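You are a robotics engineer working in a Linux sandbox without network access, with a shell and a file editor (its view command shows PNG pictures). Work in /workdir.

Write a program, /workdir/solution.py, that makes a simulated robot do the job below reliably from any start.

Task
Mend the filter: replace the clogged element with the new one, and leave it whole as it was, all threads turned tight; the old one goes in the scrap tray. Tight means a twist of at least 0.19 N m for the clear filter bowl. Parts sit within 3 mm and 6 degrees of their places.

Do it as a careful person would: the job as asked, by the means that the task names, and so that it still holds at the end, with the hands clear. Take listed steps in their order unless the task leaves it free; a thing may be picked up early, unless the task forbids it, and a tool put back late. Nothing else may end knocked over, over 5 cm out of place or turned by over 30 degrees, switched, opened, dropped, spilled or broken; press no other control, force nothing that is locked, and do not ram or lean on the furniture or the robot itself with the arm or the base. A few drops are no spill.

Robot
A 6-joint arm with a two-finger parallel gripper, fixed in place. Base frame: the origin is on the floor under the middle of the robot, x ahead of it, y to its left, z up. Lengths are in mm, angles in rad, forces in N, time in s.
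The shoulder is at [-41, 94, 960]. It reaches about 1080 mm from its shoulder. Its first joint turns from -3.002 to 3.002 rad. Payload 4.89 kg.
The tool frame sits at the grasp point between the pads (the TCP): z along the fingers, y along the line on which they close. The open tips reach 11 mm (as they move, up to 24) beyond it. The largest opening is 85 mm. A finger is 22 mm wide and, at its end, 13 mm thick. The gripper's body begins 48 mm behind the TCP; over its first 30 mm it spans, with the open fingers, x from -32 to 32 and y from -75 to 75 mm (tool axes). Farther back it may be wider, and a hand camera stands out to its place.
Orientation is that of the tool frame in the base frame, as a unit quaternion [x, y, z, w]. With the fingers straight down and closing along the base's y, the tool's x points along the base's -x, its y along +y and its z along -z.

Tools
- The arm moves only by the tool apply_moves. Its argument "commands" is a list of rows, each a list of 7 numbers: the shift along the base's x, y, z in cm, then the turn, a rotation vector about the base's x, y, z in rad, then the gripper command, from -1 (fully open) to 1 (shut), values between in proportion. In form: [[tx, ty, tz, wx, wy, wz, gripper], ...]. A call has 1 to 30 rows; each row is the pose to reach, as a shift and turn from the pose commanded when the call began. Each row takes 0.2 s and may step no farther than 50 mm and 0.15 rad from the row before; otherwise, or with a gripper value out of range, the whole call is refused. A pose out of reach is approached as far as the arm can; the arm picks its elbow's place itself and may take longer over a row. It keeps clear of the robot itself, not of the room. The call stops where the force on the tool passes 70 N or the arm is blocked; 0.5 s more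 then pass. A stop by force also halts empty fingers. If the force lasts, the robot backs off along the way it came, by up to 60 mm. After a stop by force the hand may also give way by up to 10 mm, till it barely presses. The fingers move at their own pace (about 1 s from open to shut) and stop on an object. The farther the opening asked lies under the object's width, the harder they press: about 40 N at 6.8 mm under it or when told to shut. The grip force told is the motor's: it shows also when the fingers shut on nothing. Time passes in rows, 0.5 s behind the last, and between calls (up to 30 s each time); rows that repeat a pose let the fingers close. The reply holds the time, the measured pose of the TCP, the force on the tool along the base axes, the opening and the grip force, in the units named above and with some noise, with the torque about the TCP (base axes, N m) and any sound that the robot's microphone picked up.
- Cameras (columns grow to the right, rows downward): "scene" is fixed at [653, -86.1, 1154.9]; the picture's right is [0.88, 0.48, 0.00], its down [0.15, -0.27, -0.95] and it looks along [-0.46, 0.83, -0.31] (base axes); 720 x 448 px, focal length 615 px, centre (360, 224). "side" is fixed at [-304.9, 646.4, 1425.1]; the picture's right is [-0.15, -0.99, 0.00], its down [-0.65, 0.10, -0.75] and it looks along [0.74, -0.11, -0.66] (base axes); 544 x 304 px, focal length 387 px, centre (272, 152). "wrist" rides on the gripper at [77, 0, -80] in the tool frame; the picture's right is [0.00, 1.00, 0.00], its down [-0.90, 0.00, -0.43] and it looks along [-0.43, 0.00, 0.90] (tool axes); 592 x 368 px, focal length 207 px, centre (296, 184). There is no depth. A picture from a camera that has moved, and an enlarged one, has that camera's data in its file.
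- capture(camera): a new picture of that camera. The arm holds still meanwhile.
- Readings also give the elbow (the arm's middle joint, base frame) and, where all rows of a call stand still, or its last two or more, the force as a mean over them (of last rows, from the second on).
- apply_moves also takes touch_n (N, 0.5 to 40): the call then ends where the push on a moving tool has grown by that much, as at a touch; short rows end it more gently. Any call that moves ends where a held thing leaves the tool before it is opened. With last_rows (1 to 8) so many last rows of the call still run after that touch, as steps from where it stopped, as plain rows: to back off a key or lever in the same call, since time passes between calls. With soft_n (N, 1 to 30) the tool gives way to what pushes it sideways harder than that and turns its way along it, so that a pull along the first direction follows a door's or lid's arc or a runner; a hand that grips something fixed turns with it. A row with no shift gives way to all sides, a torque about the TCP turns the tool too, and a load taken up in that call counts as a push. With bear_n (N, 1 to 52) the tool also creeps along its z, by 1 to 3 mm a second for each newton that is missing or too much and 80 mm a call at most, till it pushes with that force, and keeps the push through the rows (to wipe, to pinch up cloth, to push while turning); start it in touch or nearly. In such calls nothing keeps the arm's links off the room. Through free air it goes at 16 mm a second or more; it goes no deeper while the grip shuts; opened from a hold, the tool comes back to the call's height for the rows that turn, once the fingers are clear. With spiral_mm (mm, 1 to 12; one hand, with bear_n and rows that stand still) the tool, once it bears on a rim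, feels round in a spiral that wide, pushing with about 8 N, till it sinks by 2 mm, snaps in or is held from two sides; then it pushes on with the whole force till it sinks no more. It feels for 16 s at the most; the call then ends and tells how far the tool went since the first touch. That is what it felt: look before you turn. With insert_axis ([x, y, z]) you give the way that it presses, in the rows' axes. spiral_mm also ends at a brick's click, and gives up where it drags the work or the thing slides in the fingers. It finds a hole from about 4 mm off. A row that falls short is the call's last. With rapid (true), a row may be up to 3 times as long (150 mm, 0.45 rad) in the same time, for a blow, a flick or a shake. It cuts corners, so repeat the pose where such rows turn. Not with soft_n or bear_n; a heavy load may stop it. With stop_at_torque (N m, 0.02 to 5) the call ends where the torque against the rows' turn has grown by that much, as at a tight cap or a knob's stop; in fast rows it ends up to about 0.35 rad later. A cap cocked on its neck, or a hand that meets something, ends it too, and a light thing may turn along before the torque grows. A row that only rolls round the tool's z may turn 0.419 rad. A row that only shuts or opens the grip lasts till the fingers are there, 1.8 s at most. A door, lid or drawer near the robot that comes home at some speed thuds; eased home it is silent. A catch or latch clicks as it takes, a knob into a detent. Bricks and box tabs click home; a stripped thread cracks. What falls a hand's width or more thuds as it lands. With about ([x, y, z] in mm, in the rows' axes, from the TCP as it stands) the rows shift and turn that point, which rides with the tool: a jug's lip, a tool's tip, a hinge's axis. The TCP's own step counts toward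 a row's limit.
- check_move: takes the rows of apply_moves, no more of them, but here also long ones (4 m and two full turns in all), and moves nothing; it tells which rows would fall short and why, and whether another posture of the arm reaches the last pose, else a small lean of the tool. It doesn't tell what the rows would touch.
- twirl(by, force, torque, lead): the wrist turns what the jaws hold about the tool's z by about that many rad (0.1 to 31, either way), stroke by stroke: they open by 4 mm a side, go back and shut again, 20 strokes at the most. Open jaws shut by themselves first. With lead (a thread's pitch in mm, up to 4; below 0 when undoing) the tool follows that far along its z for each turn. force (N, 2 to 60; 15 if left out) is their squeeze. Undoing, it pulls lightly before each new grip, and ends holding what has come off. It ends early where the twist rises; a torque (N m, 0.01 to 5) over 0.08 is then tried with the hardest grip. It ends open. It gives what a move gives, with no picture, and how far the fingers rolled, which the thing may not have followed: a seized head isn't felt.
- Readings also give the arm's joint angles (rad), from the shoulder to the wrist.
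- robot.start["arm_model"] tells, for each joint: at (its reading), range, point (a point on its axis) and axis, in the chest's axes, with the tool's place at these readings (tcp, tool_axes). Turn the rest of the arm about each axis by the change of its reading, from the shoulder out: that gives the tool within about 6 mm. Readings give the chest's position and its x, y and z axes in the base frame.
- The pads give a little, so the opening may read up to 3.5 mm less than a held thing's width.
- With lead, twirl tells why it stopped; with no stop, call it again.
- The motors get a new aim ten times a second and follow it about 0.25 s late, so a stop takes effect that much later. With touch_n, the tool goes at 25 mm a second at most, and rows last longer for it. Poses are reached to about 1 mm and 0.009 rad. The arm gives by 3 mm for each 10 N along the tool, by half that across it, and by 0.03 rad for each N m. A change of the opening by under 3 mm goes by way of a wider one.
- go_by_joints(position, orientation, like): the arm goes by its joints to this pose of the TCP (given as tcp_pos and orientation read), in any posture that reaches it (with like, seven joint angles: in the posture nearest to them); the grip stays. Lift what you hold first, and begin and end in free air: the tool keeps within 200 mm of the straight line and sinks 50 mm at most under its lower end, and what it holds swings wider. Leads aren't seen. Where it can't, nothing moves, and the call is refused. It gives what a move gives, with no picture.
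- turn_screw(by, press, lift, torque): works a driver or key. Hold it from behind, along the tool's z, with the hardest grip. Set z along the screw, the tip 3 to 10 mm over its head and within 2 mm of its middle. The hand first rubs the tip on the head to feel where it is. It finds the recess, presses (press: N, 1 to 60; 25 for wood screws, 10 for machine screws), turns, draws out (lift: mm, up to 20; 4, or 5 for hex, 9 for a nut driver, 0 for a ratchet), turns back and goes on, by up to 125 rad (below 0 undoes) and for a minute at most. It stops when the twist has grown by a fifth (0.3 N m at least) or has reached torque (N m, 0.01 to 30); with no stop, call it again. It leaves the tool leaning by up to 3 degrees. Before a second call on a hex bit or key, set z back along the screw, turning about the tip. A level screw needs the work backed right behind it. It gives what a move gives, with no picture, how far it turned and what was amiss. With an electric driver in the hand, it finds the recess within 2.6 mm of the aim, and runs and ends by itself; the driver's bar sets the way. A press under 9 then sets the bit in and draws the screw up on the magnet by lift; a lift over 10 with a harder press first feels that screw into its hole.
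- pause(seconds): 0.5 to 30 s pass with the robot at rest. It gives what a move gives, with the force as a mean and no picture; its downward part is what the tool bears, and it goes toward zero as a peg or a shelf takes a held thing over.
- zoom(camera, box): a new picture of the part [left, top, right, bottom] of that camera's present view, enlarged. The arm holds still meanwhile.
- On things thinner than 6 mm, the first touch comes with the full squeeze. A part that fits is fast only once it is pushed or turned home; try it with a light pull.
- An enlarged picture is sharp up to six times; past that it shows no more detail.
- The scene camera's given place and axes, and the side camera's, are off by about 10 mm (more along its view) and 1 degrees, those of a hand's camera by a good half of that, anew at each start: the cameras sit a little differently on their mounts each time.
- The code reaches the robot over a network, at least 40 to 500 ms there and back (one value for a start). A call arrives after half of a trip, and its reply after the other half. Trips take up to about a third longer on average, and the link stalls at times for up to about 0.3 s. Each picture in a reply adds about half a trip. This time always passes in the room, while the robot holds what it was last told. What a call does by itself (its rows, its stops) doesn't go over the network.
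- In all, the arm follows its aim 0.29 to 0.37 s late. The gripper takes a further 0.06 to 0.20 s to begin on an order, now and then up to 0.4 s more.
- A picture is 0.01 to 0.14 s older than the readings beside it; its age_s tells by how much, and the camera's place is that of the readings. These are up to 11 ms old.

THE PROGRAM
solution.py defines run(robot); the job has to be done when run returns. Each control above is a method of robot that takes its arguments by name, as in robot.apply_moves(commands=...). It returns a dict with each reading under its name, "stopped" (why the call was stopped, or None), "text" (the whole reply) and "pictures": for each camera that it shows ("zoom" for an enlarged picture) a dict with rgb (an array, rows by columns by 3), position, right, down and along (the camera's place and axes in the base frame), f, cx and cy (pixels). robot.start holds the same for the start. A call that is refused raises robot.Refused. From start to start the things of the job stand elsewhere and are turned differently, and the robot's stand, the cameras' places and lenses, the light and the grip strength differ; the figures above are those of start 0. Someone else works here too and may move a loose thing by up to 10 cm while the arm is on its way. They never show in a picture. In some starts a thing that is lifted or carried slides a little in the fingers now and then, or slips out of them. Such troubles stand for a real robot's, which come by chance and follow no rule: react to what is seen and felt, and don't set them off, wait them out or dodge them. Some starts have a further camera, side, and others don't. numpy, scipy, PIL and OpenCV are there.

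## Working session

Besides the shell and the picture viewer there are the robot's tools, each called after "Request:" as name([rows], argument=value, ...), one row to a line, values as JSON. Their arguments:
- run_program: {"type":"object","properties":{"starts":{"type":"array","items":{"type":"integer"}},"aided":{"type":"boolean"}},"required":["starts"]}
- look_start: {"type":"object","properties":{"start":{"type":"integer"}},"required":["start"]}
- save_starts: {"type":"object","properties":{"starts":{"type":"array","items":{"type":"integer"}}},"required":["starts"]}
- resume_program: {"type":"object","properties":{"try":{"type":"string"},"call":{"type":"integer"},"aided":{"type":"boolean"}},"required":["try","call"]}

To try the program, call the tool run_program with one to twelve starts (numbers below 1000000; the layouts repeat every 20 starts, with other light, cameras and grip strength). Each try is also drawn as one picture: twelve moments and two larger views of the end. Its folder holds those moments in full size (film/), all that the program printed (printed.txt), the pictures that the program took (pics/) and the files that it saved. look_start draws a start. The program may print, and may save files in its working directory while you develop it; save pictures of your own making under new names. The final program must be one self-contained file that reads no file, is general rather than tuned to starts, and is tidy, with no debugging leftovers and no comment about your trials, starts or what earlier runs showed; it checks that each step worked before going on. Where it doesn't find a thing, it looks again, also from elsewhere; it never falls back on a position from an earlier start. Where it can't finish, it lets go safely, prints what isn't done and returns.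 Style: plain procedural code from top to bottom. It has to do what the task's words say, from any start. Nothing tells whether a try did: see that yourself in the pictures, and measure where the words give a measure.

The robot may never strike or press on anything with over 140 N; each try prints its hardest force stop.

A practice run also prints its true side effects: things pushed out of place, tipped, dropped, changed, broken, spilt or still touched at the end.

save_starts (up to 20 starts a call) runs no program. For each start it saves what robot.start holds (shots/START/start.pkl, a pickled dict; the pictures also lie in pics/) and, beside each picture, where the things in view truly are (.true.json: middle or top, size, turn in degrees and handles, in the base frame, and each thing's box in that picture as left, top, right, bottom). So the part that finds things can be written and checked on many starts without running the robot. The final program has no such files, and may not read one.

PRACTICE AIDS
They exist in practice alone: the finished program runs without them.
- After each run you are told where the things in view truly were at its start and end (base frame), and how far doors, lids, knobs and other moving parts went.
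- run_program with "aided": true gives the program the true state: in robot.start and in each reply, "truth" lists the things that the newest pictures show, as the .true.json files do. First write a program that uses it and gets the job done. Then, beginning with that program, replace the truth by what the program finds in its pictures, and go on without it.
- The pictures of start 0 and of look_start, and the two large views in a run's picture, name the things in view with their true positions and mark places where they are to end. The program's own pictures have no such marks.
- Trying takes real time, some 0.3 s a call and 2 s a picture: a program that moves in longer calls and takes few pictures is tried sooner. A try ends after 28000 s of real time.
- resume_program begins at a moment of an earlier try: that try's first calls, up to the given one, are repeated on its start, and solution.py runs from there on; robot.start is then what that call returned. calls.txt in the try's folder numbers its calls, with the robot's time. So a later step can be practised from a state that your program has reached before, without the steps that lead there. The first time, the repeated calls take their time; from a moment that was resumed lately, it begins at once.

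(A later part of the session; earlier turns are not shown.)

View /workdir/pics/ov0.png

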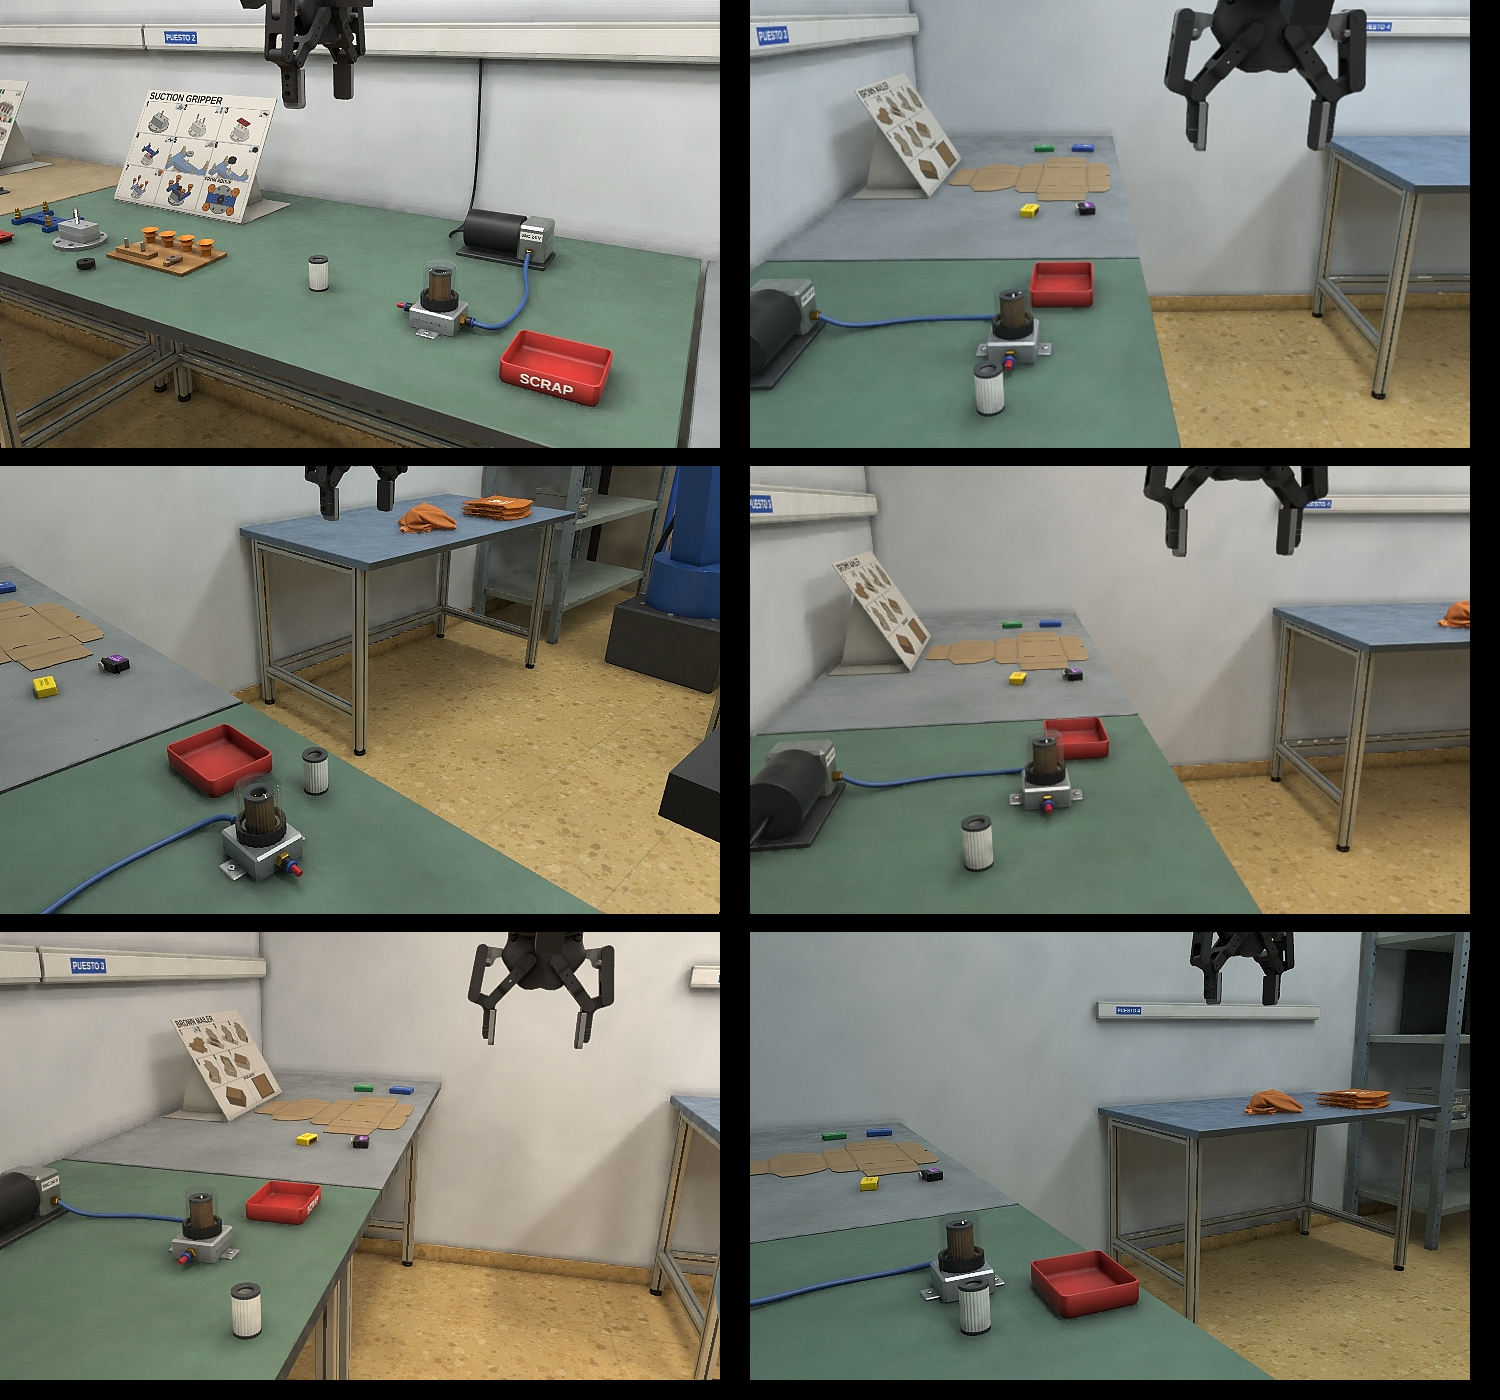

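View /workdir/pics/ov6.png

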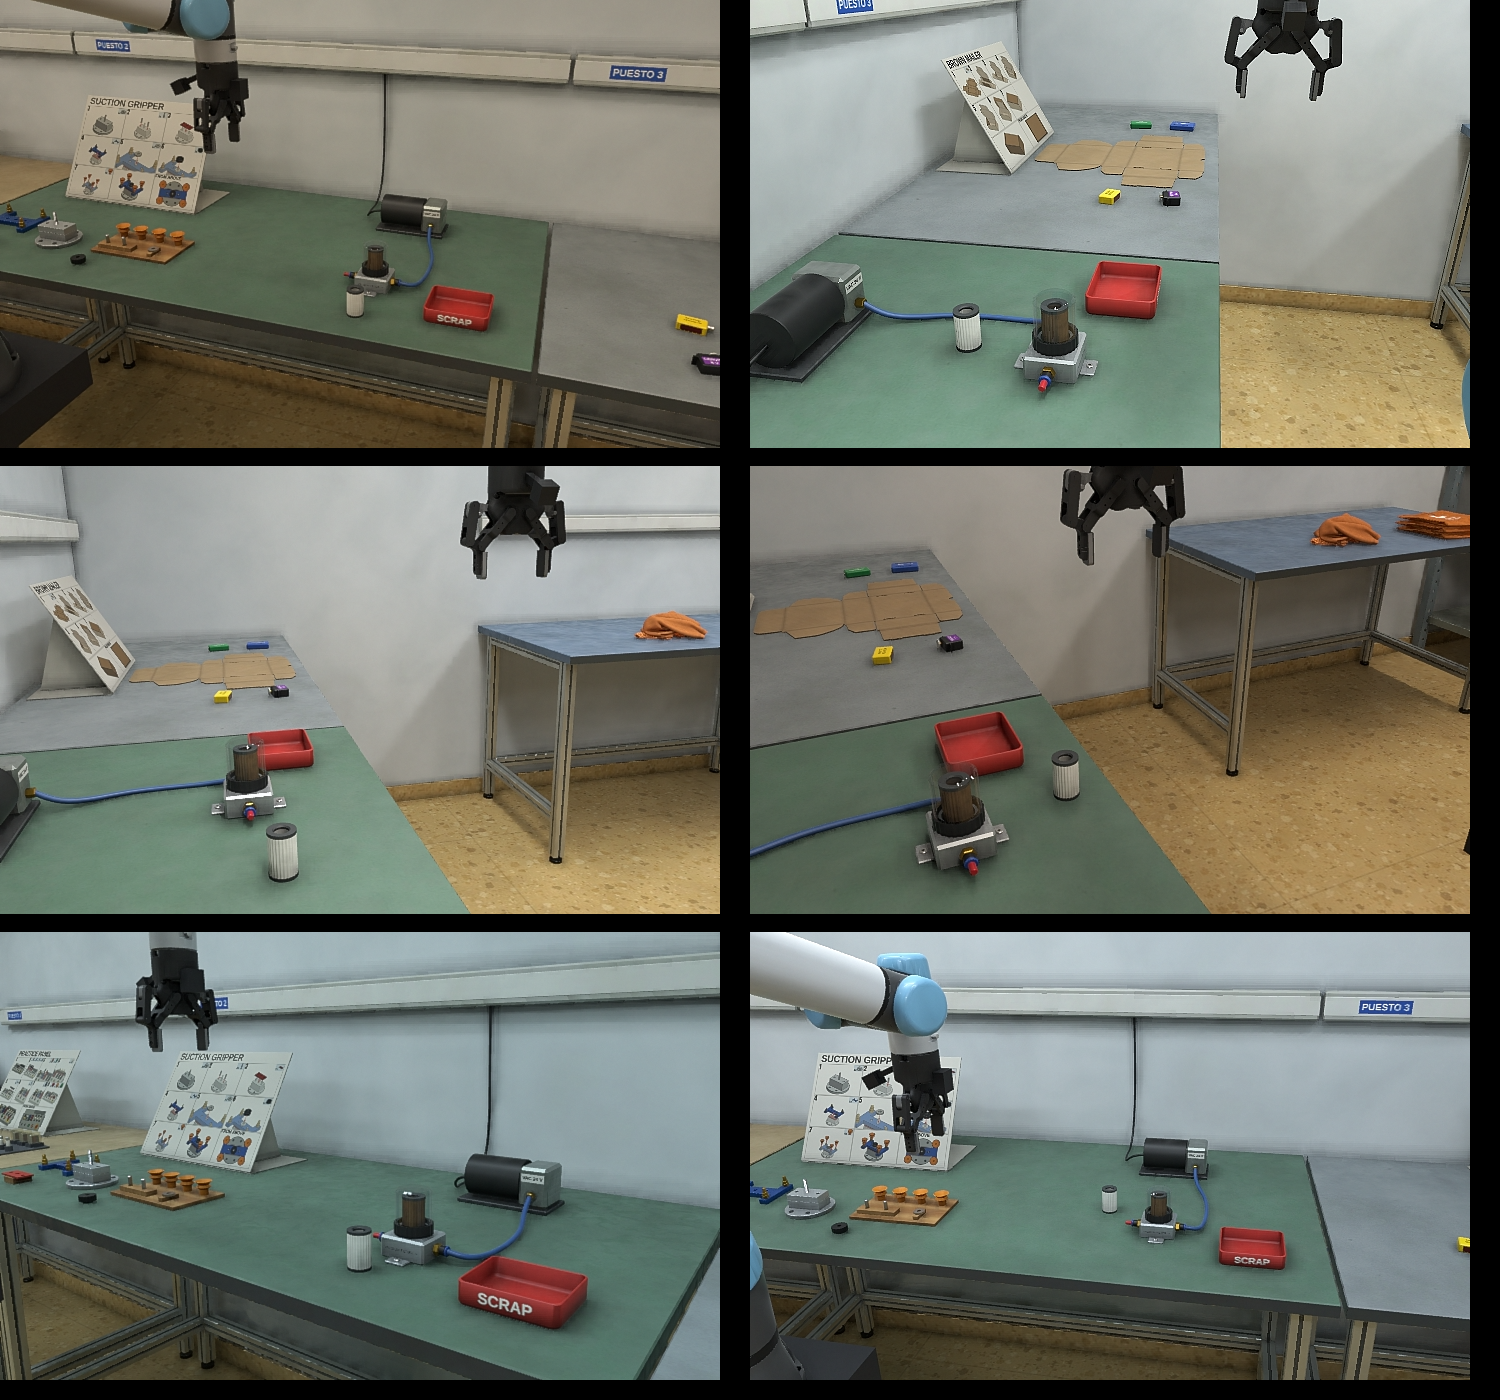

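View /workdir/pics/ov12.png

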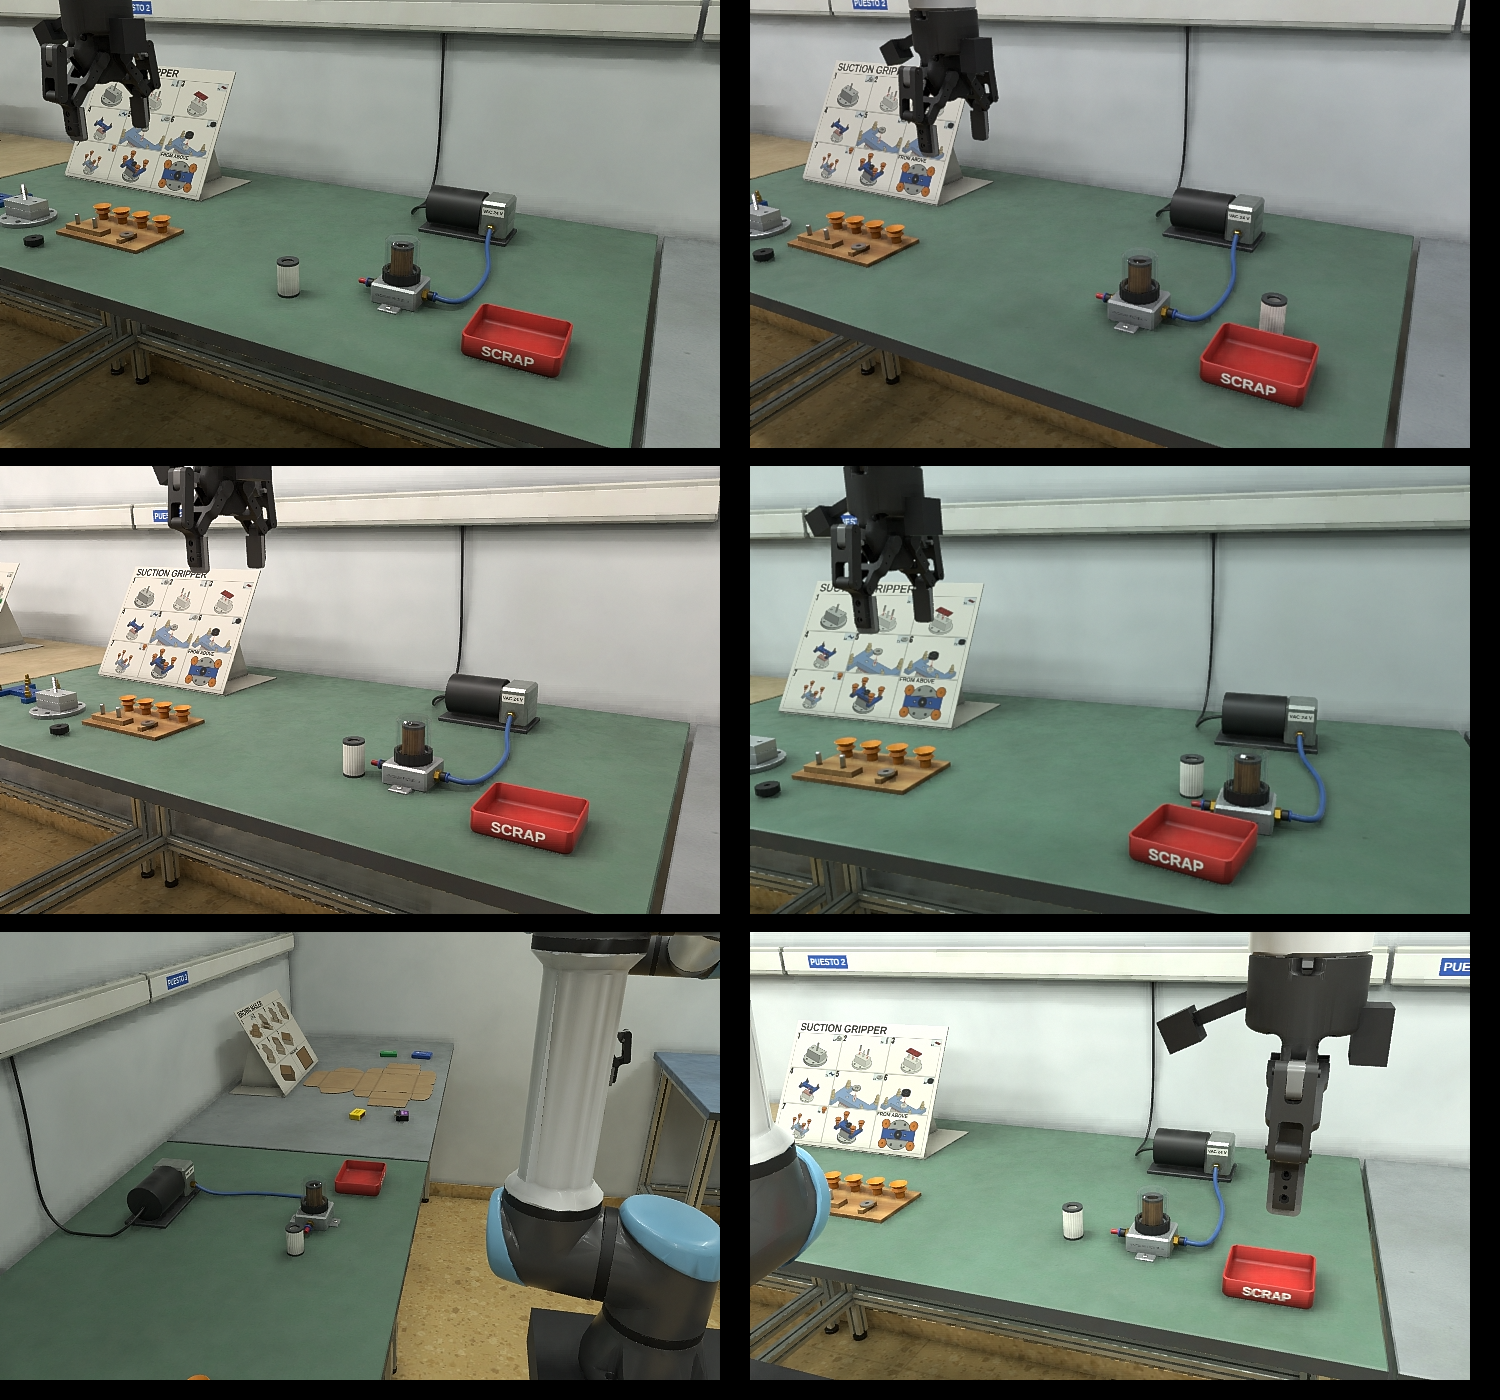

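```bash
cd /workdir; mkdir -p dev; cat > dev/base.py <<'E'
import numpy as np, pickle
from scipy.spatial.transform import Rotation as Rot
from PIL import Image
DOWN = Rot.from_quat([0,1,0,0])
def ori(yaw, tilt=0.0):
    return Rot.from_euler('z', yaw) * DOWN * Rot.from_euler('y', tilt)
class Arm:
    def __init__(s, robot):
        s.r = robot; s.last = robot.start
        s.p = np.array(robot.start['tcp_pos'], float); s.R = Rot.from_quat(robot.start['orientation']); s.g = -1.0
    def sync(s, r=None):
        r = r or s.last
        s.p = np.array(r['tcp_pos'], float); s.R = Rot.from_quat(r['orientation'])
    def go(s, p=None, R=None, g=None, step=40., astep=0.14, hold=0, **kw):
        p = s.p if p is None else np.array(p, float); R = s.R if R is None else R
        g = s.g if g is None else g
        while True:
            d = p - s.p; w = (R * s.R.inv()).as_rotvec()
            n = int(max(1, np.ceil(np.linalg.norm(d)/step), np.ceil(np.linalg.norm(w)/astep)))
            m = min(n, 30 - hold)
            rows = [[*(d*k/n/10), *(w*k/n), g] for k in range(1, m+1)]
            rows += [rows[-1]]*hold
            r = s.r.apply_moves(commands=[[float(x) for x in row] for row in rows], **kw)
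            s.last = r; s.g = g
            if r['stopped']:
                s.sync(); return r
            s.p = s.p + d*m/n; s.R = Rot.from_rotvec(w*m/n) * s.R
            if m == n: return r
def show(tag, r):
    print('##', tag, '|', r['text'].replace('\n', '; '))
def truth(r):
    t = r['truth']
    return t
def proj(pic, P):
    d = np.asarray(P, float) - pic['position']
    z = d @ pic['along']
    return np.stack([pic['cx'] + pic['f']*(d @ pic['right'])/z, pic['cy'] + pic['f']*(d @ pic['down'])/z], -1)
E
cat dev/base.py > solution.py; cat >> solution.py <<'E'
def run(robot):
    print(robot.start['truth'])
    a = Arm(robot)
    F = np.array([340,685,804.])
    for cam in ('scene','side'):
        for P in (F, np.array([112,707,767.])):
            u,v = proj(robot.start['pictures'][cam], P)
            r = robot.zoom(camera=cam, box=[int(u-60),int(v-45),int(u+60),int(v+45)])
            print({k:(v if k!='rgb' else v.shape) for k,v in r['pictures']['zoom'].items()})
    show('z', r)
    r = a.go([340,685,960], ori(0)); show('go', r); print(list(r['pictures']))
    r = robot.capture(camera='wrist')
    u,v = proj(r['pictures']['wrist'], F)
    r = robot.zoom(camera='wrist', box=[int(u-60),int(v-45),int(u+60),int(v+45)])
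    print({k:(v if k!='rgb' else v.shape) for k,v in r['pictures']['zoom'].items()})
    r = a.go([340,685,880], ori(0)); show('go', r)
    r = robot.capture(camera='wrist')
    u,v = proj(r['pictures']['wrist'], F)
    r = robot.zoom(camera='wrist', box=[int(u-80),int(v-60),int(u+80),int(v+60)])
    r = a.go([417,685,880], ori(0)); show('go', r)
    r = robot.capture(camera='wrist')
    u,v = proj(r['pictures']['wrist'], F)
    r = robot.zoom(camera='wrist', box=[int(u-80),int(v-60),int(u+80),int(v+60)])
    print(r['truth'])
E
```

```text
(no output)
```

Request:
run_program(starts=[0], aided=true)

```text
start 0: the program crashed; ended at 1 s after 4 calls; force stops 0; side effects: none; picture: runs/002_start0/film.png
truly, at the start (base frame, mm): new element middle [112.0, 707.0, 767.0], turned 103.0 degrees; clear filter bowl middle [340.0, 685.0, 804.0], turned 0.0 degrees; clogged element middle [340.0, 685.0, 799.0], turned 0.0 degrees; scrap tray top [525.0, 625.0, 744.0], turned 0.0 degrees
truly, at the end (base frame, mm): new element middle [112.0, 707.0, 767.0], turned 103.0 degrees; clear filter bowl middle [340.0, 685.0, 804.0], turned 0.0 degrees; clogged element middle [340.0, 685.0, 799.0], turned 0.0 degrees; scrap tray top [525.0, 625.0, 744.0], turned 0.0 degrees
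[{'name': 'new element', 'centre': [112.0, 707.0, 767.0], 'size': [33.0, 33.0, 54.0], 'yaw': 103.0, 'tilt': 0, 'foot_top_z': [740.0, 794.0]}, {'name': 'clear filter bowl', 'centre': [340.0, 685.0, 804.0], 'size': [56.0, 56.0, 64.0], 'yaw': 0.0, 'tilt': 0, 'foot_top_z': [772.0, 836.0]}, {'name': 'clogged element', 'centre': [340.0, 685.0, 799.0], 'size': [33.0, 33.0, 54.0], 'yaw': 0.0, 'tilt': 0, 'foot_top_z': [772.0, 826.0]}, {'name': 'scrap tray', 'top': [525.0, 625.0, 744.0], 'size': [114.0, 94.0], 'yaw': 0.0}]
{'position': array([ 653. ,  -86.1, 1154.9]), 'right': array([0.8761, 0.4821, 0.    ]), 'down': array([ 0.1503, -0.2731, -0.9502]), 'along': array([-0.4581,  0.8325, -0.3117]), 'f': 3063.5, 'cx': 26.5, 'cy': -34.8, 'age_s': 0.109, 'rgb': (448, 720, 3)}
{'position': array([ 653. ,  -86.1, 1154.9]), 'right': array([0.8761, 0.4821, 0.    ]), 'down': array([ 0.1503, -0.2731, -0.9502]), 'along': array([-0.4581,  0.8325, -0.3117]), 'f': 3063.5, 'cx': 633.8, 'cy': 14.9, 'age_s': 0.126, 'rgb': (448, 720, 3)}
{'position': array([-304.9,  646.4, 1425.1]), 'right': array([-0.1483, -0.9889,  0.    ]), 'down': array([-0.6531,  0.0979, -0.7509]), 'along': array([ 0.7426, -0.1114, -0.6604]), 'f': 1307.5, 'cx': 471.3, 'cy': 81.1, 'age_s': 0.115, 'rgb': (304, 544, 3)}
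Traceback (most recent call last):
  File "solution.py", line 45, in run
    r = robot.zoom(camera=cam, box=[int(u-60),int(v-45),int(u+60),int(v+45)])
Refused: 316 is not a number from 0 to 304
```

```bash
cd /workdir; cat >> dev/base.py <<'E'
SIZES = {'scene': (720,448), 'side': (544,304), 'wrist': (592,368)}
def zoom_at(robot, cam, pic, P, k):
    W,H = SIZES[cam]; u,v = proj(pic, P); w,h = W/k, H/k
    l = float(np.clip(u-w/2, 0, W-w)); t = float(np.clip(v-h/2, 0, H-h))
    return robot.zoom(camera=cam, box=[int(l), int(t), int(l+w), int(t+h)])
E
cat dev/base.py > solution.py; cat >> solution.py <<'E'
def run(robot):
    a = Arm(robot)
    F = np.array([340,685,804.])
    for cam in ('scene','side'):
        for P in (F, np.array([112,707,767.])):
            r = zoom_at(robot, cam, robot.start['pictures'][cam], P, 6)
    show('z', r)
    for P in ([340,685,960],[340,685,880],[417,685,880]):
        r = a.go(P, ori(0)); show('go', r); print(list(r['pictures']))
        r = robot.capture(camera='wrist')
        r = zoom_at(robot, 'wrist', r['pictures']['wrist'], F, 3)
        print({k:(v if k!='rgb' else v.shape) for k,v in r['pictures']['zoom'].items()})
    print(r['truth'])
E
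```

```text
(no output)
```

Request:
run_program(starts=[0], aided=true)

```text
start 0: the program ran to its end; ended at 7 s after 13 calls; force stops 0; side effects: none; picture: runs/003_start0/film.png
truly, at the start (base frame, mm): new element middle [112.0, 707.0, 767.0], turned 103.0 degrees; clear filter bowl middle [340.0, 685.0, 804.0], turned 0.0 degrees; clogged element middle [340.0, 685.0, 799.0], turned 0.0 degrees; scrap tray top [525.0, 625.0, 744.0], turned 0.0 degrees
truly, at the end (base frame, mm): new element middle [112.0, 707.0, 767.0], turned 103.0 degrees; clear filter bowl middle [340.0, 685.0, 804.0], turned 0.0 degrees; clogged element middle [340.0, 685.0, 799.0], turned 0.0 degrees; scrap tray top [525.0, 625.0, 744.0], turned 0.0 degrees; scrap tray middle [525.0, 625.0, 755.0], turned 0.0 degrees
rn about the tool's z of: [1.92, -4.014]; chest position: [-0.0, 0.0, 960.0]; chest axes: [[1.0, 0.0, 0.0], [0.0, 1.0, 0.0], [0.0, 0.0, 1.0]]
[]
{'position': array([ 263.7,  684.5, 1039.3]), 'right': array([-0.001 ,  1.    , -0.0012]), 'down': array([0.9025, 0.0013, 0.4307]), 'along': array([ 4.307e-01, -7.000e-04, -9.025e-01]), 'f': 618.4, 'cx': 296.0, 'cy': 266.2, 'age_s': 0.11, 'rgb': (368, 592, 3)}
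## go | time: 4.5; tcp_pos: [340.1, 685.9, 880.5]; orientation: [0.0, 1.0, -0.001, 0.0]; contact_force: [0.1, 0.1, -0.3]; wrist_torque: [0.04, -0.02, 0.04]; finger_gap: 84.9; gripper_force: 0.2; joint angles: [1.002, 0.696, 0.0, 1.304, 2.0, 1.571, 1.002]; elbow: [199.9, 236.4, 1286.5]; joints allow a turn about the tool's z of: [1.92, -4.014]; chest position: [-0.0, 0.0, 960.0]; chest axes: [[1.0, 0.0, 0.0], [0.0, 1.0, 0.0], [0.0, 0.0, 1.0]]
[]
{'position': array([263.4, 685.9, 960.2]), 'right': array([-8.0e-04,  1.0e+00, -1.3e-03]), 'down': array([0.9026, 0.0013, 0.4306]), 'along': array([ 4.306e-01, -8.000e-04, -9.026e-01]), 'f': 621.5, 'cx': 300.5, 'cy': 178.0, 'age_s': 0.135, 'rgb': (368, 592, 3)}
## go | time: 6.1; tcp_pos: [417.5, 684.6, 880.6]; orientation: [0.0, 1.0, 0.0, -0.001]; contact_force: [-0.1, -0.5, -0.3]; wrist_torque: [0.0, 0.06, 0.0]; finger_gap: 84.9; gripper_force: 0.1; joint angles: [0.915, 0.77, 0.0, 1.175, 1.941, 1.569, 0.915]; elbow: [235.2, 236.7, 1265.4]; joints allow a turn about the tool's z of: [2.094, -3.84]; chest position: [0.1, 0.0, 960.0]; chest axes: [[1.0, -0.0001, -0.0001], [0.0001, 1.0, 0.0], [0.0001, 0.0, 1.0]]
[]
{'position': array([341. , 684.9, 959.8]), 'right': array([-8.0e-04,  1.0e+00, -1.1e-03]), 'down': array([0.9028, 0.0012, 0.43  ]), 'along': array([ 4.300e-01, -7.000e-04, -9.028e-01]), 'f': 618.8, 'cx': 294.5, 'cy': 484.7, 'age_s': 0.124, 'rgb': (368, 592, 3)}
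[{'name': 'new element', 'centre': [112.0, 707.0, 767.0], 'size': [33.0, 33.0, 54.0], 'yaw': 103.0, 'tilt': 0, 'foot_top_z': [740.0, 794.0]}, {'name': 'clear filter bowl', 'centre': [340.0, 685.0, 804.0], 'size': [56.0, 56.0, 64.0], 'yaw': 0.0, 'tilt': 0, 'foot_top_z': [772.0, 836.0]}, {'name': 'clogged element', 'centre': [340.0, 685.0, 799.0], 'size': [33.0, 33.0, 54.0], 'yaw': 0.0, 'tilt': 0, 'foot_top_z': [772.0, 826.0]}, {'name': 'scrap tray', 'top': [525.0, 625.0, 744.0], 'size': [114.0, 94.0], 'yaw': 0.0}, {'name': 'scrap tray', 'centre': [525.0, 625.0, 755.0], 'size': [120.0, 100.0, 30.0], 'yaw': 0.0, 'tilt': 0, 'foot_top_z': [740.0, 770.0]}]
```

```bash
cd /workdir; ls runs/003_start0 runs/003_start0/*/; cat runs/003_start0/calls.txt | cut -c1-200; cat > dev/mont.py <<'E'
import sys
from PIL import Image, ImageDraw
out, cols, scale = sys.argv[1], int(sys.argv[2]), float(sys.argv[3])
ims = [Image.open(f).convert('RGB') for f in sys.argv[4:]]
ims = [i.resize((int(i.width*scale), int(i.height*scale)), Image.LANCZOS) for i in ims]
w = max(i.width for i in ims); h = max(i.height for i in ims)
W = Image.new('RGB', (w*cols, h*((len(ims)+cols-1)//cols)))
d = ImageDraw.Draw(W)
for k,(i,f) in enumerate(zip(ims, sys.argv[4:])):
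    W.paste(i, ((k%cols)*w, (k//cols)*h)); d.text(((k%cols)*w+3, (k//cols)*h+3), f[-32:], fill=(255,255,0))
W.save(out)
E
python3 dev/mont.py pics/m.png 2 1 $(ls runs/003_start0/pics/*zoom*.png)
```

```text
runs/003_start0:
calls.txt
film
film.png
pics
printed.txt
solution.py

runs/003_start0/film/:
00_0s.png
01_0s.png
02_0s.png
03_6s.png
04_6s.png
05_6s.png
06_6s.png
07_6s.png
08_6s.png
09_7s.png
10_7s.png
11_7s.png

runs/003_start0/pics/:
000_scene.json
000_scene.png
000_side.json
000_side.png
000_wrist.json
000_wrist.png
001_zoom.json
001_zoom.png
002_zoom.json
002_zoom.png
003_zoom.json
003_zoom.png
004_zoom.json
004_zoom.png
006_wrist.json
006_wrist.png
007_zoom.json
007_zoom.png
009_wrist.json
009_wrist.png
010_zoom.json
010_zoom.png
013_wrist.json
013_wrist.png
014_zoom.json
014_zoom.png
1 0.1 s zoom
2 0.3 s zoom
3 0.6 s zoom
4 0.8 s zoom
5 3.0 s apply_moves
6 3.1 s capture
7 3.4 s zoom
8 4.5 s apply_moves
9 4.7 s capture
10 4.9 s zoom
11 6.1 s apply_moves
12 6.3 s capture
13 6.5 s zoom
```

View /workdir/pics/m.png

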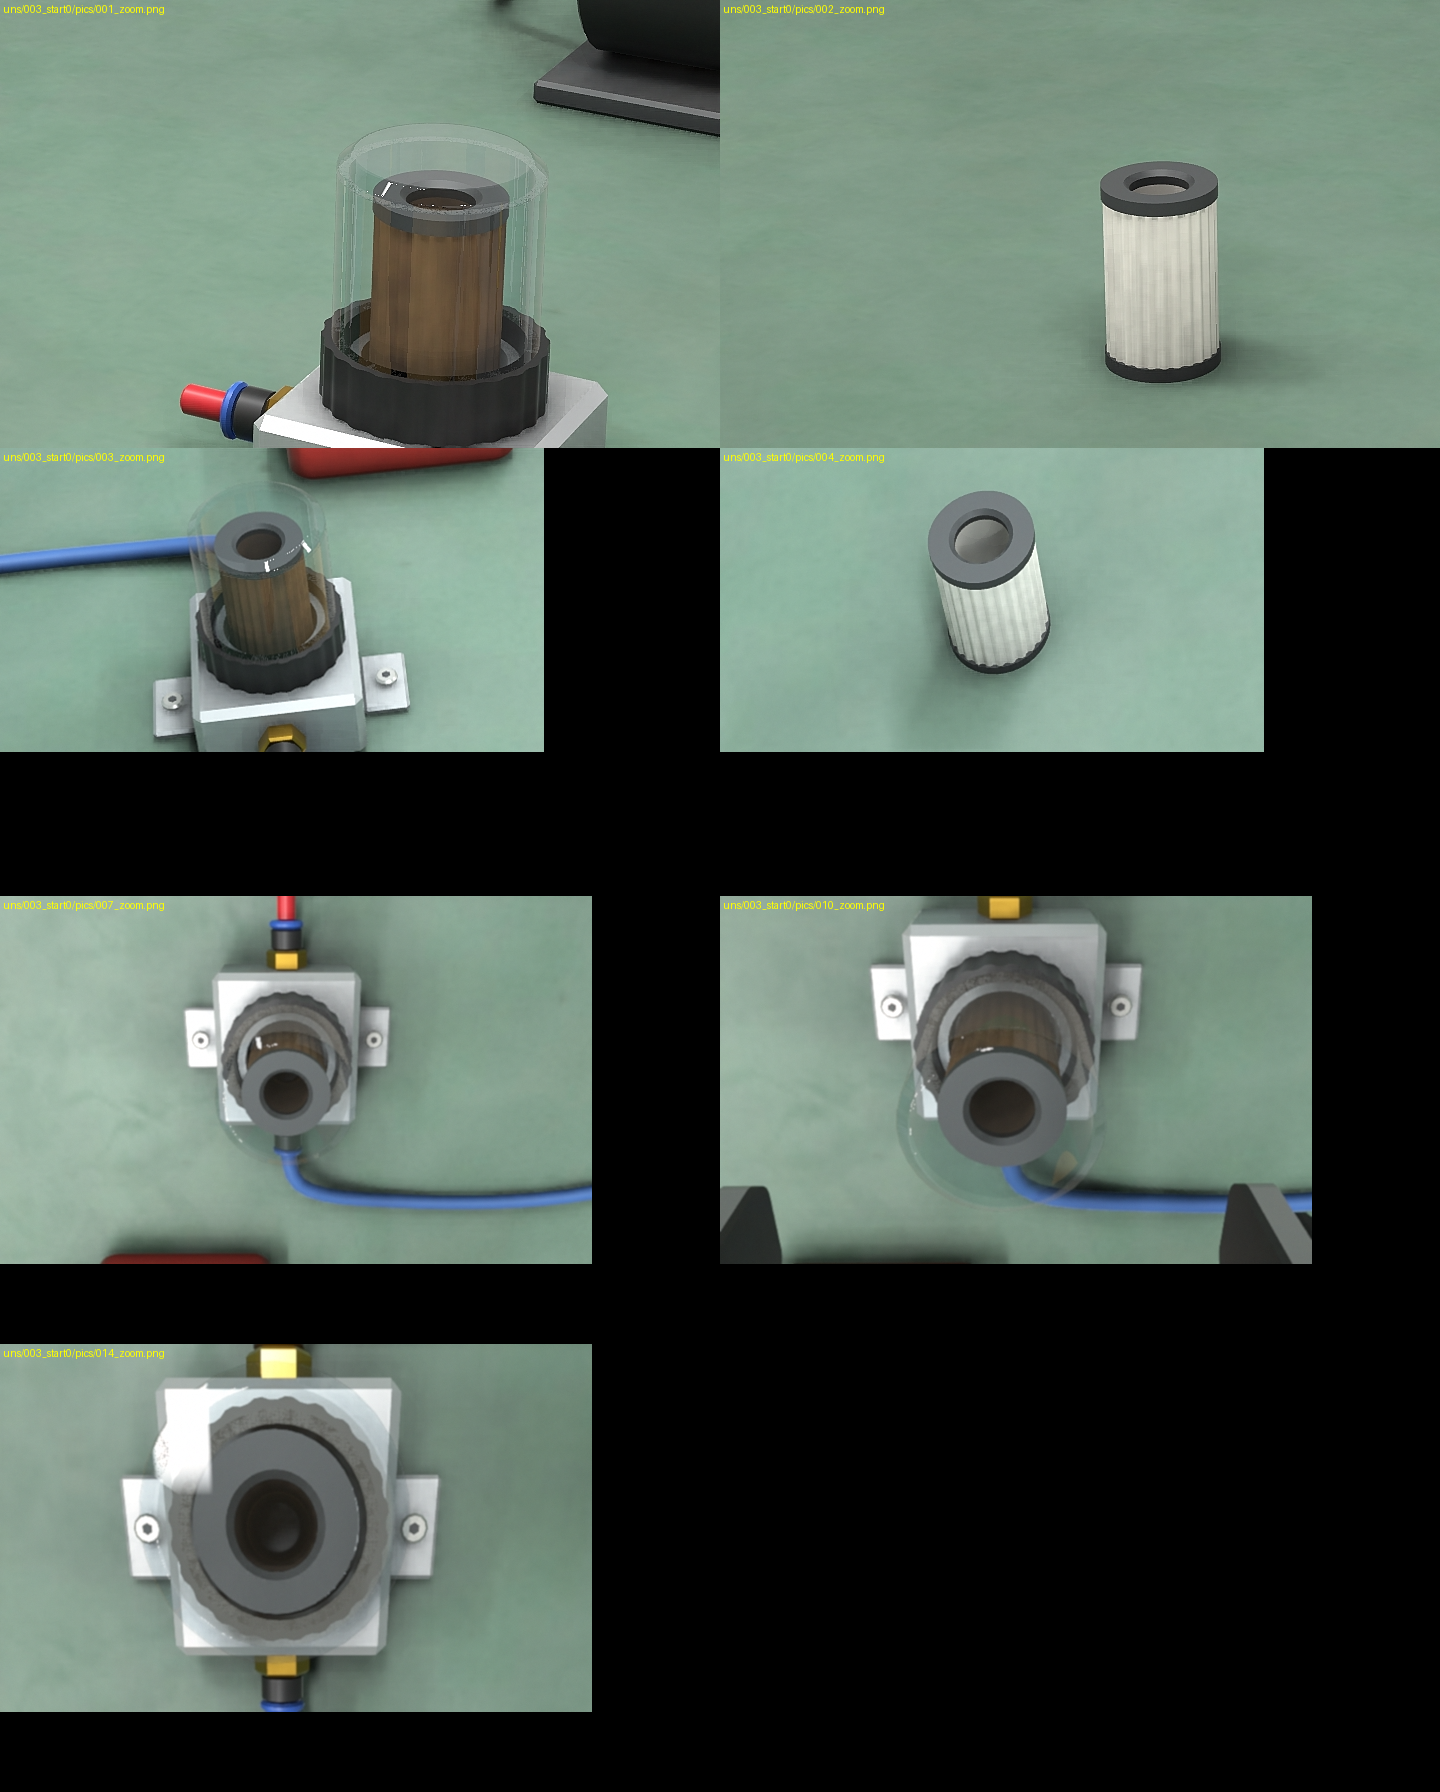

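```bash
cd /workdir; cat >> dev/base.py <<'E'
def tr(robot, cam='side'):
    r = robot.capture(camera=cam)
    print('   TRUE', [(t['name'][:7], t['centre'], t['yaw'], t['tilt']) for t in r.get('truth', []) if 'centre' in t])
    return r
def show(tag, r):
    t = r['text'].replace('\n', '; ')
    import re
    t = re.sub(r'; (elbow|chest position): \[[^\]]*\]', '', t); t = re.sub(r'; chest axes: \[\[.*?\]\]', '', t)
    print('##', tag, '|', t)
def gcmd(gap): return 1 - 2*gap/85.
E
cat dev/base.py > solution.py; cat >> solution.py <<'E'
def run(robot):
    a = Arm(robot)
    F = np.array([340,685,804.])
    a.go([340,685,900], ori(0))
    r = a.go([340,685,815], ori(0), step=15, g=gcmd(70)); show('down', r)
    r = a.go(g=1, hold=3); show('grip', r); print(r.keys())
    tr(robot)
    zoom_at(robot, 'scene', robot.start['pictures']['scene'], F, 4)
    # undo by plain rows, logging the torque
    for k in range(12):
        r = a.go(R=ori(0.15*(k+1)), astep=0.05); show('turn', r)
        if k%3==2: tr(robot)
    r = robot.twirl(by=-6.28, force=30, lead=-2); show('twirl', r); tr(robot)
    r = robot.twirl(by=-6.28, force=30, lead=-2); show('twirl', r); tr(robot)
    zoom_at(robot, 'scene', robot.start['pictures']['scene'], F, 4)
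E
```

```text
(no output)
```

Request:
run_program(starts=[0], aided=true)

```text
start 0: the program ran to its end; ended at 103 s after 26 calls; force stops 0; side effects: none; picture: runs/004_start0/film.png
truly, at the start (base frame, mm): new element middle [112.0, 707.0, 767.0], turned 103.0 degrees; clear filter bowl middle [340.0, 685.0, 804.0], turned 0.0 degrees; clogged element middle [340.0, 685.0, 799.0], turned 0.0 degrees; scrap tray top [525.0, 625.0, 744.0], turned 0.0 degrees
truly, at the end (base frame, mm): new element middle [112.0, 707.0, 767.0], turned 103.0 degrees; clear filter bowl middle [340.0, 685.0, 809.0], turned 101.0 degrees; clogged element middle [340.0, 685.0, 799.0], turned 0.0 degrees; scrap tray top [525.0, 625.0, 744.0], turned 0.0 degrees; scrap tray middle [525.0, 625.0, 755.0], turned 0.0 degrees
363, 2.133, 1.574, -0.347]; joints allow a turn about the tool's z of: [3.316, -2.618]
   TRUE [('new ele', [112.0, 707.0, 767.0], 103.0, 0), ('clear f', [340.0, 685.0, 805.0], 77.0, 0), ('clogged', [340.0, 685.0, 799.0], 0.0, 0), ('scrap t', [525.0, 625.0, 755.0], 0.0, 0)]
## turn | time: 21.4; tcp_pos: [340.0, 685.2, 816.2]; orientation: [-0.681, 0.732, -0.001, 0.002]; contact_force: [3.0, 1.5, 1.3]; wrist_torque: [0.09, -0.15, -0.07]; finger_gap: 51.0; gripper_force: 38.8; joint angles: [1.002, 0.768, 0.0, 1.363, 2.133, 1.573, -0.497]; joints allow a turn about the tool's z of: [3.491, -2.443]
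## turn | time: 22.9; tcp_pos: [340.0, 685.2, 816.2]; orientation: [0.735, -0.678, 0.0, -0.002]; contact_force: [1.1, -0.2, 2.6]; wrist_torque: [0.0, 0.01, -0.04]; finger_gap: 51.0; gripper_force: 38.7; joint angles: [1.002, 0.768, 0.0, 1.363, 2.135, 1.573, -0.649]; joints allow a turn about the tool's z of: [3.665, -2.269]
## turn | time: 24.2; tcp_pos: [339.9, 685.2, 816.3]; orientation: [0.782, -0.623, 0.0, -0.002]; contact_force: [0.2, 0.1, 2.6]; wrist_torque: [0.02, 0.03, -0.06]; finger_gap: 51.0; gripper_force: 39.0; joint angles: [1.002, 0.766, 0.0, 1.363, 2.135, 1.571, -0.794]; joints allow a turn about the tool's z of: [3.84, -2.269]
   TRUE [('new ele', [112.0, 707.0, 767.0], 103.0, 0), ('clear f', [340.0, 685.0, 805.0], 103.0, 0), ('clogged', [340.0, 685.0, 799.0], 0.0, 0), ('scrap t', [525.0, 625.0, 755.0], 0.0, 0)]
## twirl | time: 63.1; tcp_pos: [340.1, 684.7, 818.7]; orientation: [0.778, -0.628, -0.001, -0.004]; contact_force: [0.4, -0.6, -0.9]; mean force: [0.06, -0.03, 0.13]; wrist_torque: [0.03, 0.01, -0.02]; finger_gap: 74.9; gripper_force: 0.0; joint angles: [1.0, 0.761, 0.0, 1.368, 2.138, 1.569, -0.784]; fingers rolled: -6.283; strokes: 4
   TRUE [('new ele', [112.0, 707.0, 767.0], 103.0, 0), ('clear f', [340.0, 685.0, 807.0], 102.0, 0), ('clogged', [340.0, 685.0, 799.0], 0.0, 0), ('scrap t', [525.0, 625.0, 755.0], 0.0, 0)]
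## twirl | time: 102.6; tcp_pos: [340.2, 685.0, 821.4]; orientation: [0.777, -0.629, -0.012, -0.004]; contact_force: [0.4, 0.0, 0.9]; mean force: [0.08, 0.01, -0.14]; wrist_torque: [0.05, -0.01, -0.02]; finger_gap: 74.9; gripper_force: 0.1; joint angles: [0.993, 0.756, 0.0, 1.372, 2.138, 1.548, -0.787]; fingers rolled: -6.283; strokes: 4
   TRUE [('new ele', [112.0, 707.0, 767.0], 103.0, 0), ('clear f', [340.0, 685.0, 809.0], 101.0, 0), ('clogged', [340.0, 685.0, 799.0], 0.0, 0), ('scrap t', [525.0, 625.0, 755.0], 0.0, 0)]
```

```bash
cd /workdir; d=$(ls -d runs/* | tail -1); cat $d/printed.txt;  python3 dev/mont.py pics/m.png 2 1 $(ls $d/pics/*zoom*.png)
```

```text
## down | time: 4.2; tcp_pos: [340.6, 684.5, 815.3]; orientation: [0.0, 1.0, -0.001, 0.0]; contact_force: [0.4, -0.9, -0.4]; wrist_torque: [0.0, 0.0, -0.01]; finger_gap: 70.5; gripper_force: 0.0; joint angles: [1.0, 0.768, 0.0, 1.361, 2.129, 1.571, 1.0]; joints allow a turn about the tool's z of: [1.92, -4.014]
## grip | time: 6.4; tcp_pos: [340.6, 684.9, 815.8]; orientation: [0.0, 1.0, 0.0, 0.0]; contact_force: [1.0, 0.3, -0.1]; mean force: [0.05, 0.52, 0.03]; wrist_torque: [-0.02, -0.02, 0.0]; finger_gap: 51.0; gripper_force: 38.5; joint angles: [1.0, 0.768, 0.0, 1.361, 2.129, 1.571, 1.0]; joints allow a turn about the tool's z of: [1.92, -4.014]
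dict_keys(['stopped', 'text', 'time', 'tcp_pos', 'orientation', 'contact_force', 'mean force', 'wrist_torque', 'finger_gap', 'gripper_force', 'joint angles', 'elbow', "joints allow a turn about the tool's z of", 'chest position', 'chest axes', 'truth', 'pictures'])
   TRUE [('new ele', [112.0, 707.0, 767.0], 103.0, 0), ('clear f', [340.0, 685.0, 804.0], 0.0, 0), ('clogged', [340.0, 685.0, 799.0], 0.0, 0), ('scrap t', [525.0, 625.0, 755.0], 0.0, 0)]
## turn | time: 8.2; tcp_pos: [340.6, 685.0, 815.8]; orientation: [-0.071, 0.997, 0.0, 0.0]; contact_force: [-0.6, -0.2, -0.1]; wrist_torque: [-0.01, 0.04, -0.32]; finger_gap: 51.0; gripper_force: 38.8; joint angles: [1.0, 0.768, 0.0, 1.361, 2.129, 1.571, 0.857]; joints allow a turn about the tool's z of: [2.094, -3.84]
## turn | time: 9.7; tcp_pos: [340.6, 685.0, 815.8]; orientation: [-0.148, 0.989, 0.0, 0.0]; contact_force: [2.5, 1.3, 1.5]; wrist_torque: [-0.05, 0.03, -0.2]; finger_gap: 51.0; gripper_force: 38.9; joint angles: [1.0, 0.768, 0.0, 1.361, 2.129, 1.571, 0.703]; joints allow a turn about the tool's z of: [2.269, -3.665]
## turn | time: 11.1; tcp_pos: [340.3, 685.1, 816.0]; orientation: [-0.223, 0.975, -0.001, 0.001]; contact_force: [1.7, 1.8, 1.3]; wrist_torque: [-0.03, 0.05, -0.04]; finger_gap: 51.0; gripper_force: 39.2; joint angles: [1.0, 0.768, 0.0, 1.36, 2.129, 1.573, 0.552]; joints allow a turn about the tool's z of: [2.443, -3.491]
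   TRUE [('new ele', [112.0, 707.0, 767.0], 103.0, 0), ('clear f', [340.0, 685.0, 805.0], 26.0, 0), ('clogged', [340.0, 685.0, 799.0], 0.0, 0), ('scrap t', [525.0, 625.0, 755.0], 0.0, 0)]
## turn | time: 12.8; tcp_pos: [340.3, 685.1, 816.0]; orientation: [-0.296, 0.955, -0.001, 0.001]; contact_force: [3.2, 2.2, 1.9]; wrist_torque: [-0.03, 0.0, -0.04]; finger_gap: 51.0; gripper_force: 38.6; joint angles: [1.002, 0.768, 0.0, 1.36, 2.129, 1.573, 0.401]; joints allow a turn about the tool's z of: [2.618, -3.316]
## turn | time: 14.1; tcp_pos: [340.2, 685.2, 816.0]; orientation: [-0.365, 0.931, -0.001, 0.001]; contact_force: [3.6, 2.3, 2.9]; wrist_torque: [-0.01, 0.02, -0.01]; finger_gap: 51.0; gripper_force: 38.2; joint angles: [1.002, 0.768, 0.0, 1.36, 2.129, 1.574, 0.255]; joints allow a turn about the tool's z of: [2.793, -3.316]
## turn | time: 15.7; tcp_pos: [340.2, 685.2, 816.0]; orientation: [-0.434, 0.901, -0.001, 0.001]; contact_force: [1.3, 1.9, 2.3]; wrist_torque: [-0.05, 0.0, 0.0]; finger_gap: 51.0; gripper_force: 38.8; joint angles: [1.002, 0.768, 0.0, 1.361, 2.131, 1.574, 0.105]; joints allow a turn about the tool's z of: [2.967, -3.142]
   TRUE [('new ele', [112.0, 707.0, 767.0], 103.0, 0), ('clear f', [340.0, 685.0, 805.0], 51.0, 0), ('clogged', [340.0, 685.0, 799.0], 0.0, 0), ('scrap t', [525.0, 625.0, 755.0], 0.0, 0)]
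## turn | time: 17.2; tcp_pos: [340.1, 685.2, 816.1]; orientation: [-0.501, 0.866, -0.001, 0.002]; contact_force: [0.0, 0.1, 2.8]; wrist_torque: [0.01, 0.01, -0.06]; finger_gap: 51.0; gripper_force: 38.7; joint angles: [1.002, 0.768, 0.0, 1.361, 2.131, 1.574, -0.047]; joints allow a turn about the tool's z of: [2.967, -2.967]
## turn | time: 18.5; tcp_pos: [340.1, 685.2, 816.1]; orientation: [-0.564, 0.826, -0.001, 0.002]; contact_force: [1.5, -2.6, 3.3]; wrist_torque: [0.01, 0.0, -0.05]; finger_gap: 51.0; gripper_force: 38.9; joint angles: [1.002, 0.768, 0.0, 1.361, 2.131, 1.574, -0.199]; joints allow a turn about the tool's z of: [3.142, -2.793]
## turn | time: 19.8; tcp_pos: [340.0, 685.2, 816.2]; orientation: [-0.624, 0.781, -0.001, 0.002]; contact_force: [3.7, 1.5, 2.4]; wrist_torque: [-0.01, 0.04, -0.01]; finger_gap: 51.0; gripper_force: 39.0; joint angles: [1.002, 0.768, 0.0, 1.363, 2.133, 1.574, -0.347]; joints allow a turn about the tool's z of: [3.316, -2.618]
   TRUE [('new ele', [112.0, 707.0, 767.0], 103.0, 0), ('clear f', [340.0, 685.0, 805.0], 77.0, 0), ('clogged', [340.0, 685.0, 799.0], 0.0, 0), ('scrap t', [525.0, 625.0, 755.0], 0.0, 0)]
## turn | time: 21.4; tcp_pos: [340.0, 685.2, 816.2]; orientation: [-0.681, 0.732, -0.001, 0.002]; contact_force: [3.0, 1.5, 1.3]; wrist_torque: [0.09, -0.15, -0.07]; finger_gap: 51.0; gripper_force: 38.8; joint angles: [1.002, 0.768, 0.0, 1.363, 2.133, 1.573, -0.497]; joints allow a turn about the tool's z of: [3.491, -2.443]
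## turn | time: 22.9; tcp_pos: [340.0, 685.2, 816.2]; orientation: [0.735, -0.678, 0.0, -0.002]; contact_force: [1.1, -0.2, 2.6]; wrist_torque: [0.0, 0.01, -0.04]; finger_gap: 51.0; gripper_force: 38.7; joint angles: [1.002, 0.768, 0.0, 1.363, 2.135, 1.573, -0.649]; joints allow a turn about the tool's z of: [3.665, -2.269]
## turn | time: 24.2; tcp_pos: [339.9, 685.2, 816.3]; orientation: [0.782, -0.623, 0.0, -0.002]; contact_force: [0.2, 0.1, 2.6]; wrist_torque: [0.02, 0.03, -0.06]; finger_gap: 51.0; gripper_force: 39.0; joint angles: [1.002, 0.766, 0.0, 1.363, 2.135, 1.571, -0.794]; joints allow a turn about the tool's z of: [3.84, -2.269]
   TRUE [('new ele', [112.0, 707.0, 767.0], 103.0, 0), ('clear f', [340.0, 685.0, 805.0], 103.0, 0), ('clogged', [340.0, 685.0, 799.0], 0.0, 0), ('scrap t', [525.0, 625.0, 755.0], 0.0, 0)]
## twirl | time: 63.1; tcp_pos: [340.1, 684.7, 818.7]; orientation: [0.778, -0.628, -0.001, -0.004]; contact_force: [0.4, -0.6, -0.9]; mean force: [0.06, -0.03, 0.13]; wrist_torque: [0.03, 0.01, -0.02]; finger_gap: 74.9; gripper_force: 0.0; joint angles: [1.0, 0.761, 0.0, 1.368, 2.138, 1.569, -0.784]; fingers rolled: -6.283; strokes: 4
   TRUE [('new ele', [112.0, 707.0, 767.0], 103.0, 0), ('clear f', [340.0, 685.0, 807.0], 102.0, 0), ('clogged', [340.0, 685.0, 799.0], 0.0, 0), ('scrap t', [525.0, 625.0, 755.0], 0.0, 0)]
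## twirl | time: 102.6; tcp_pos: [340.2, 685.0, 821.4]; orientation: [0.777, -0.629, -0.012, -0.004]; contact_force: [0.4, 0.0, 0.9]; mean force: [0.08, 0.01, -0.14]; wrist_torque: [0.05, -0.01, -0.02]; finger_gap: 74.9; gripper_force: 0.1; joint angles: [0.993, 0.756, 0.0, 1.372, 2.138, 1.548, -0.787]; fingers rolled: -6.283; strokes: 4
   TRUE [('new ele', [112.0, 707.0, 767.0], 103.0, 0), ('clear f', [340.0, 685.0, 809.0], 101.0, 0), ('clogged', [340.0, 685.0, 799.0], 0.0, 0), ('scrap t', [525.0, 625.0, 755.0], 0.0, 0)]
```

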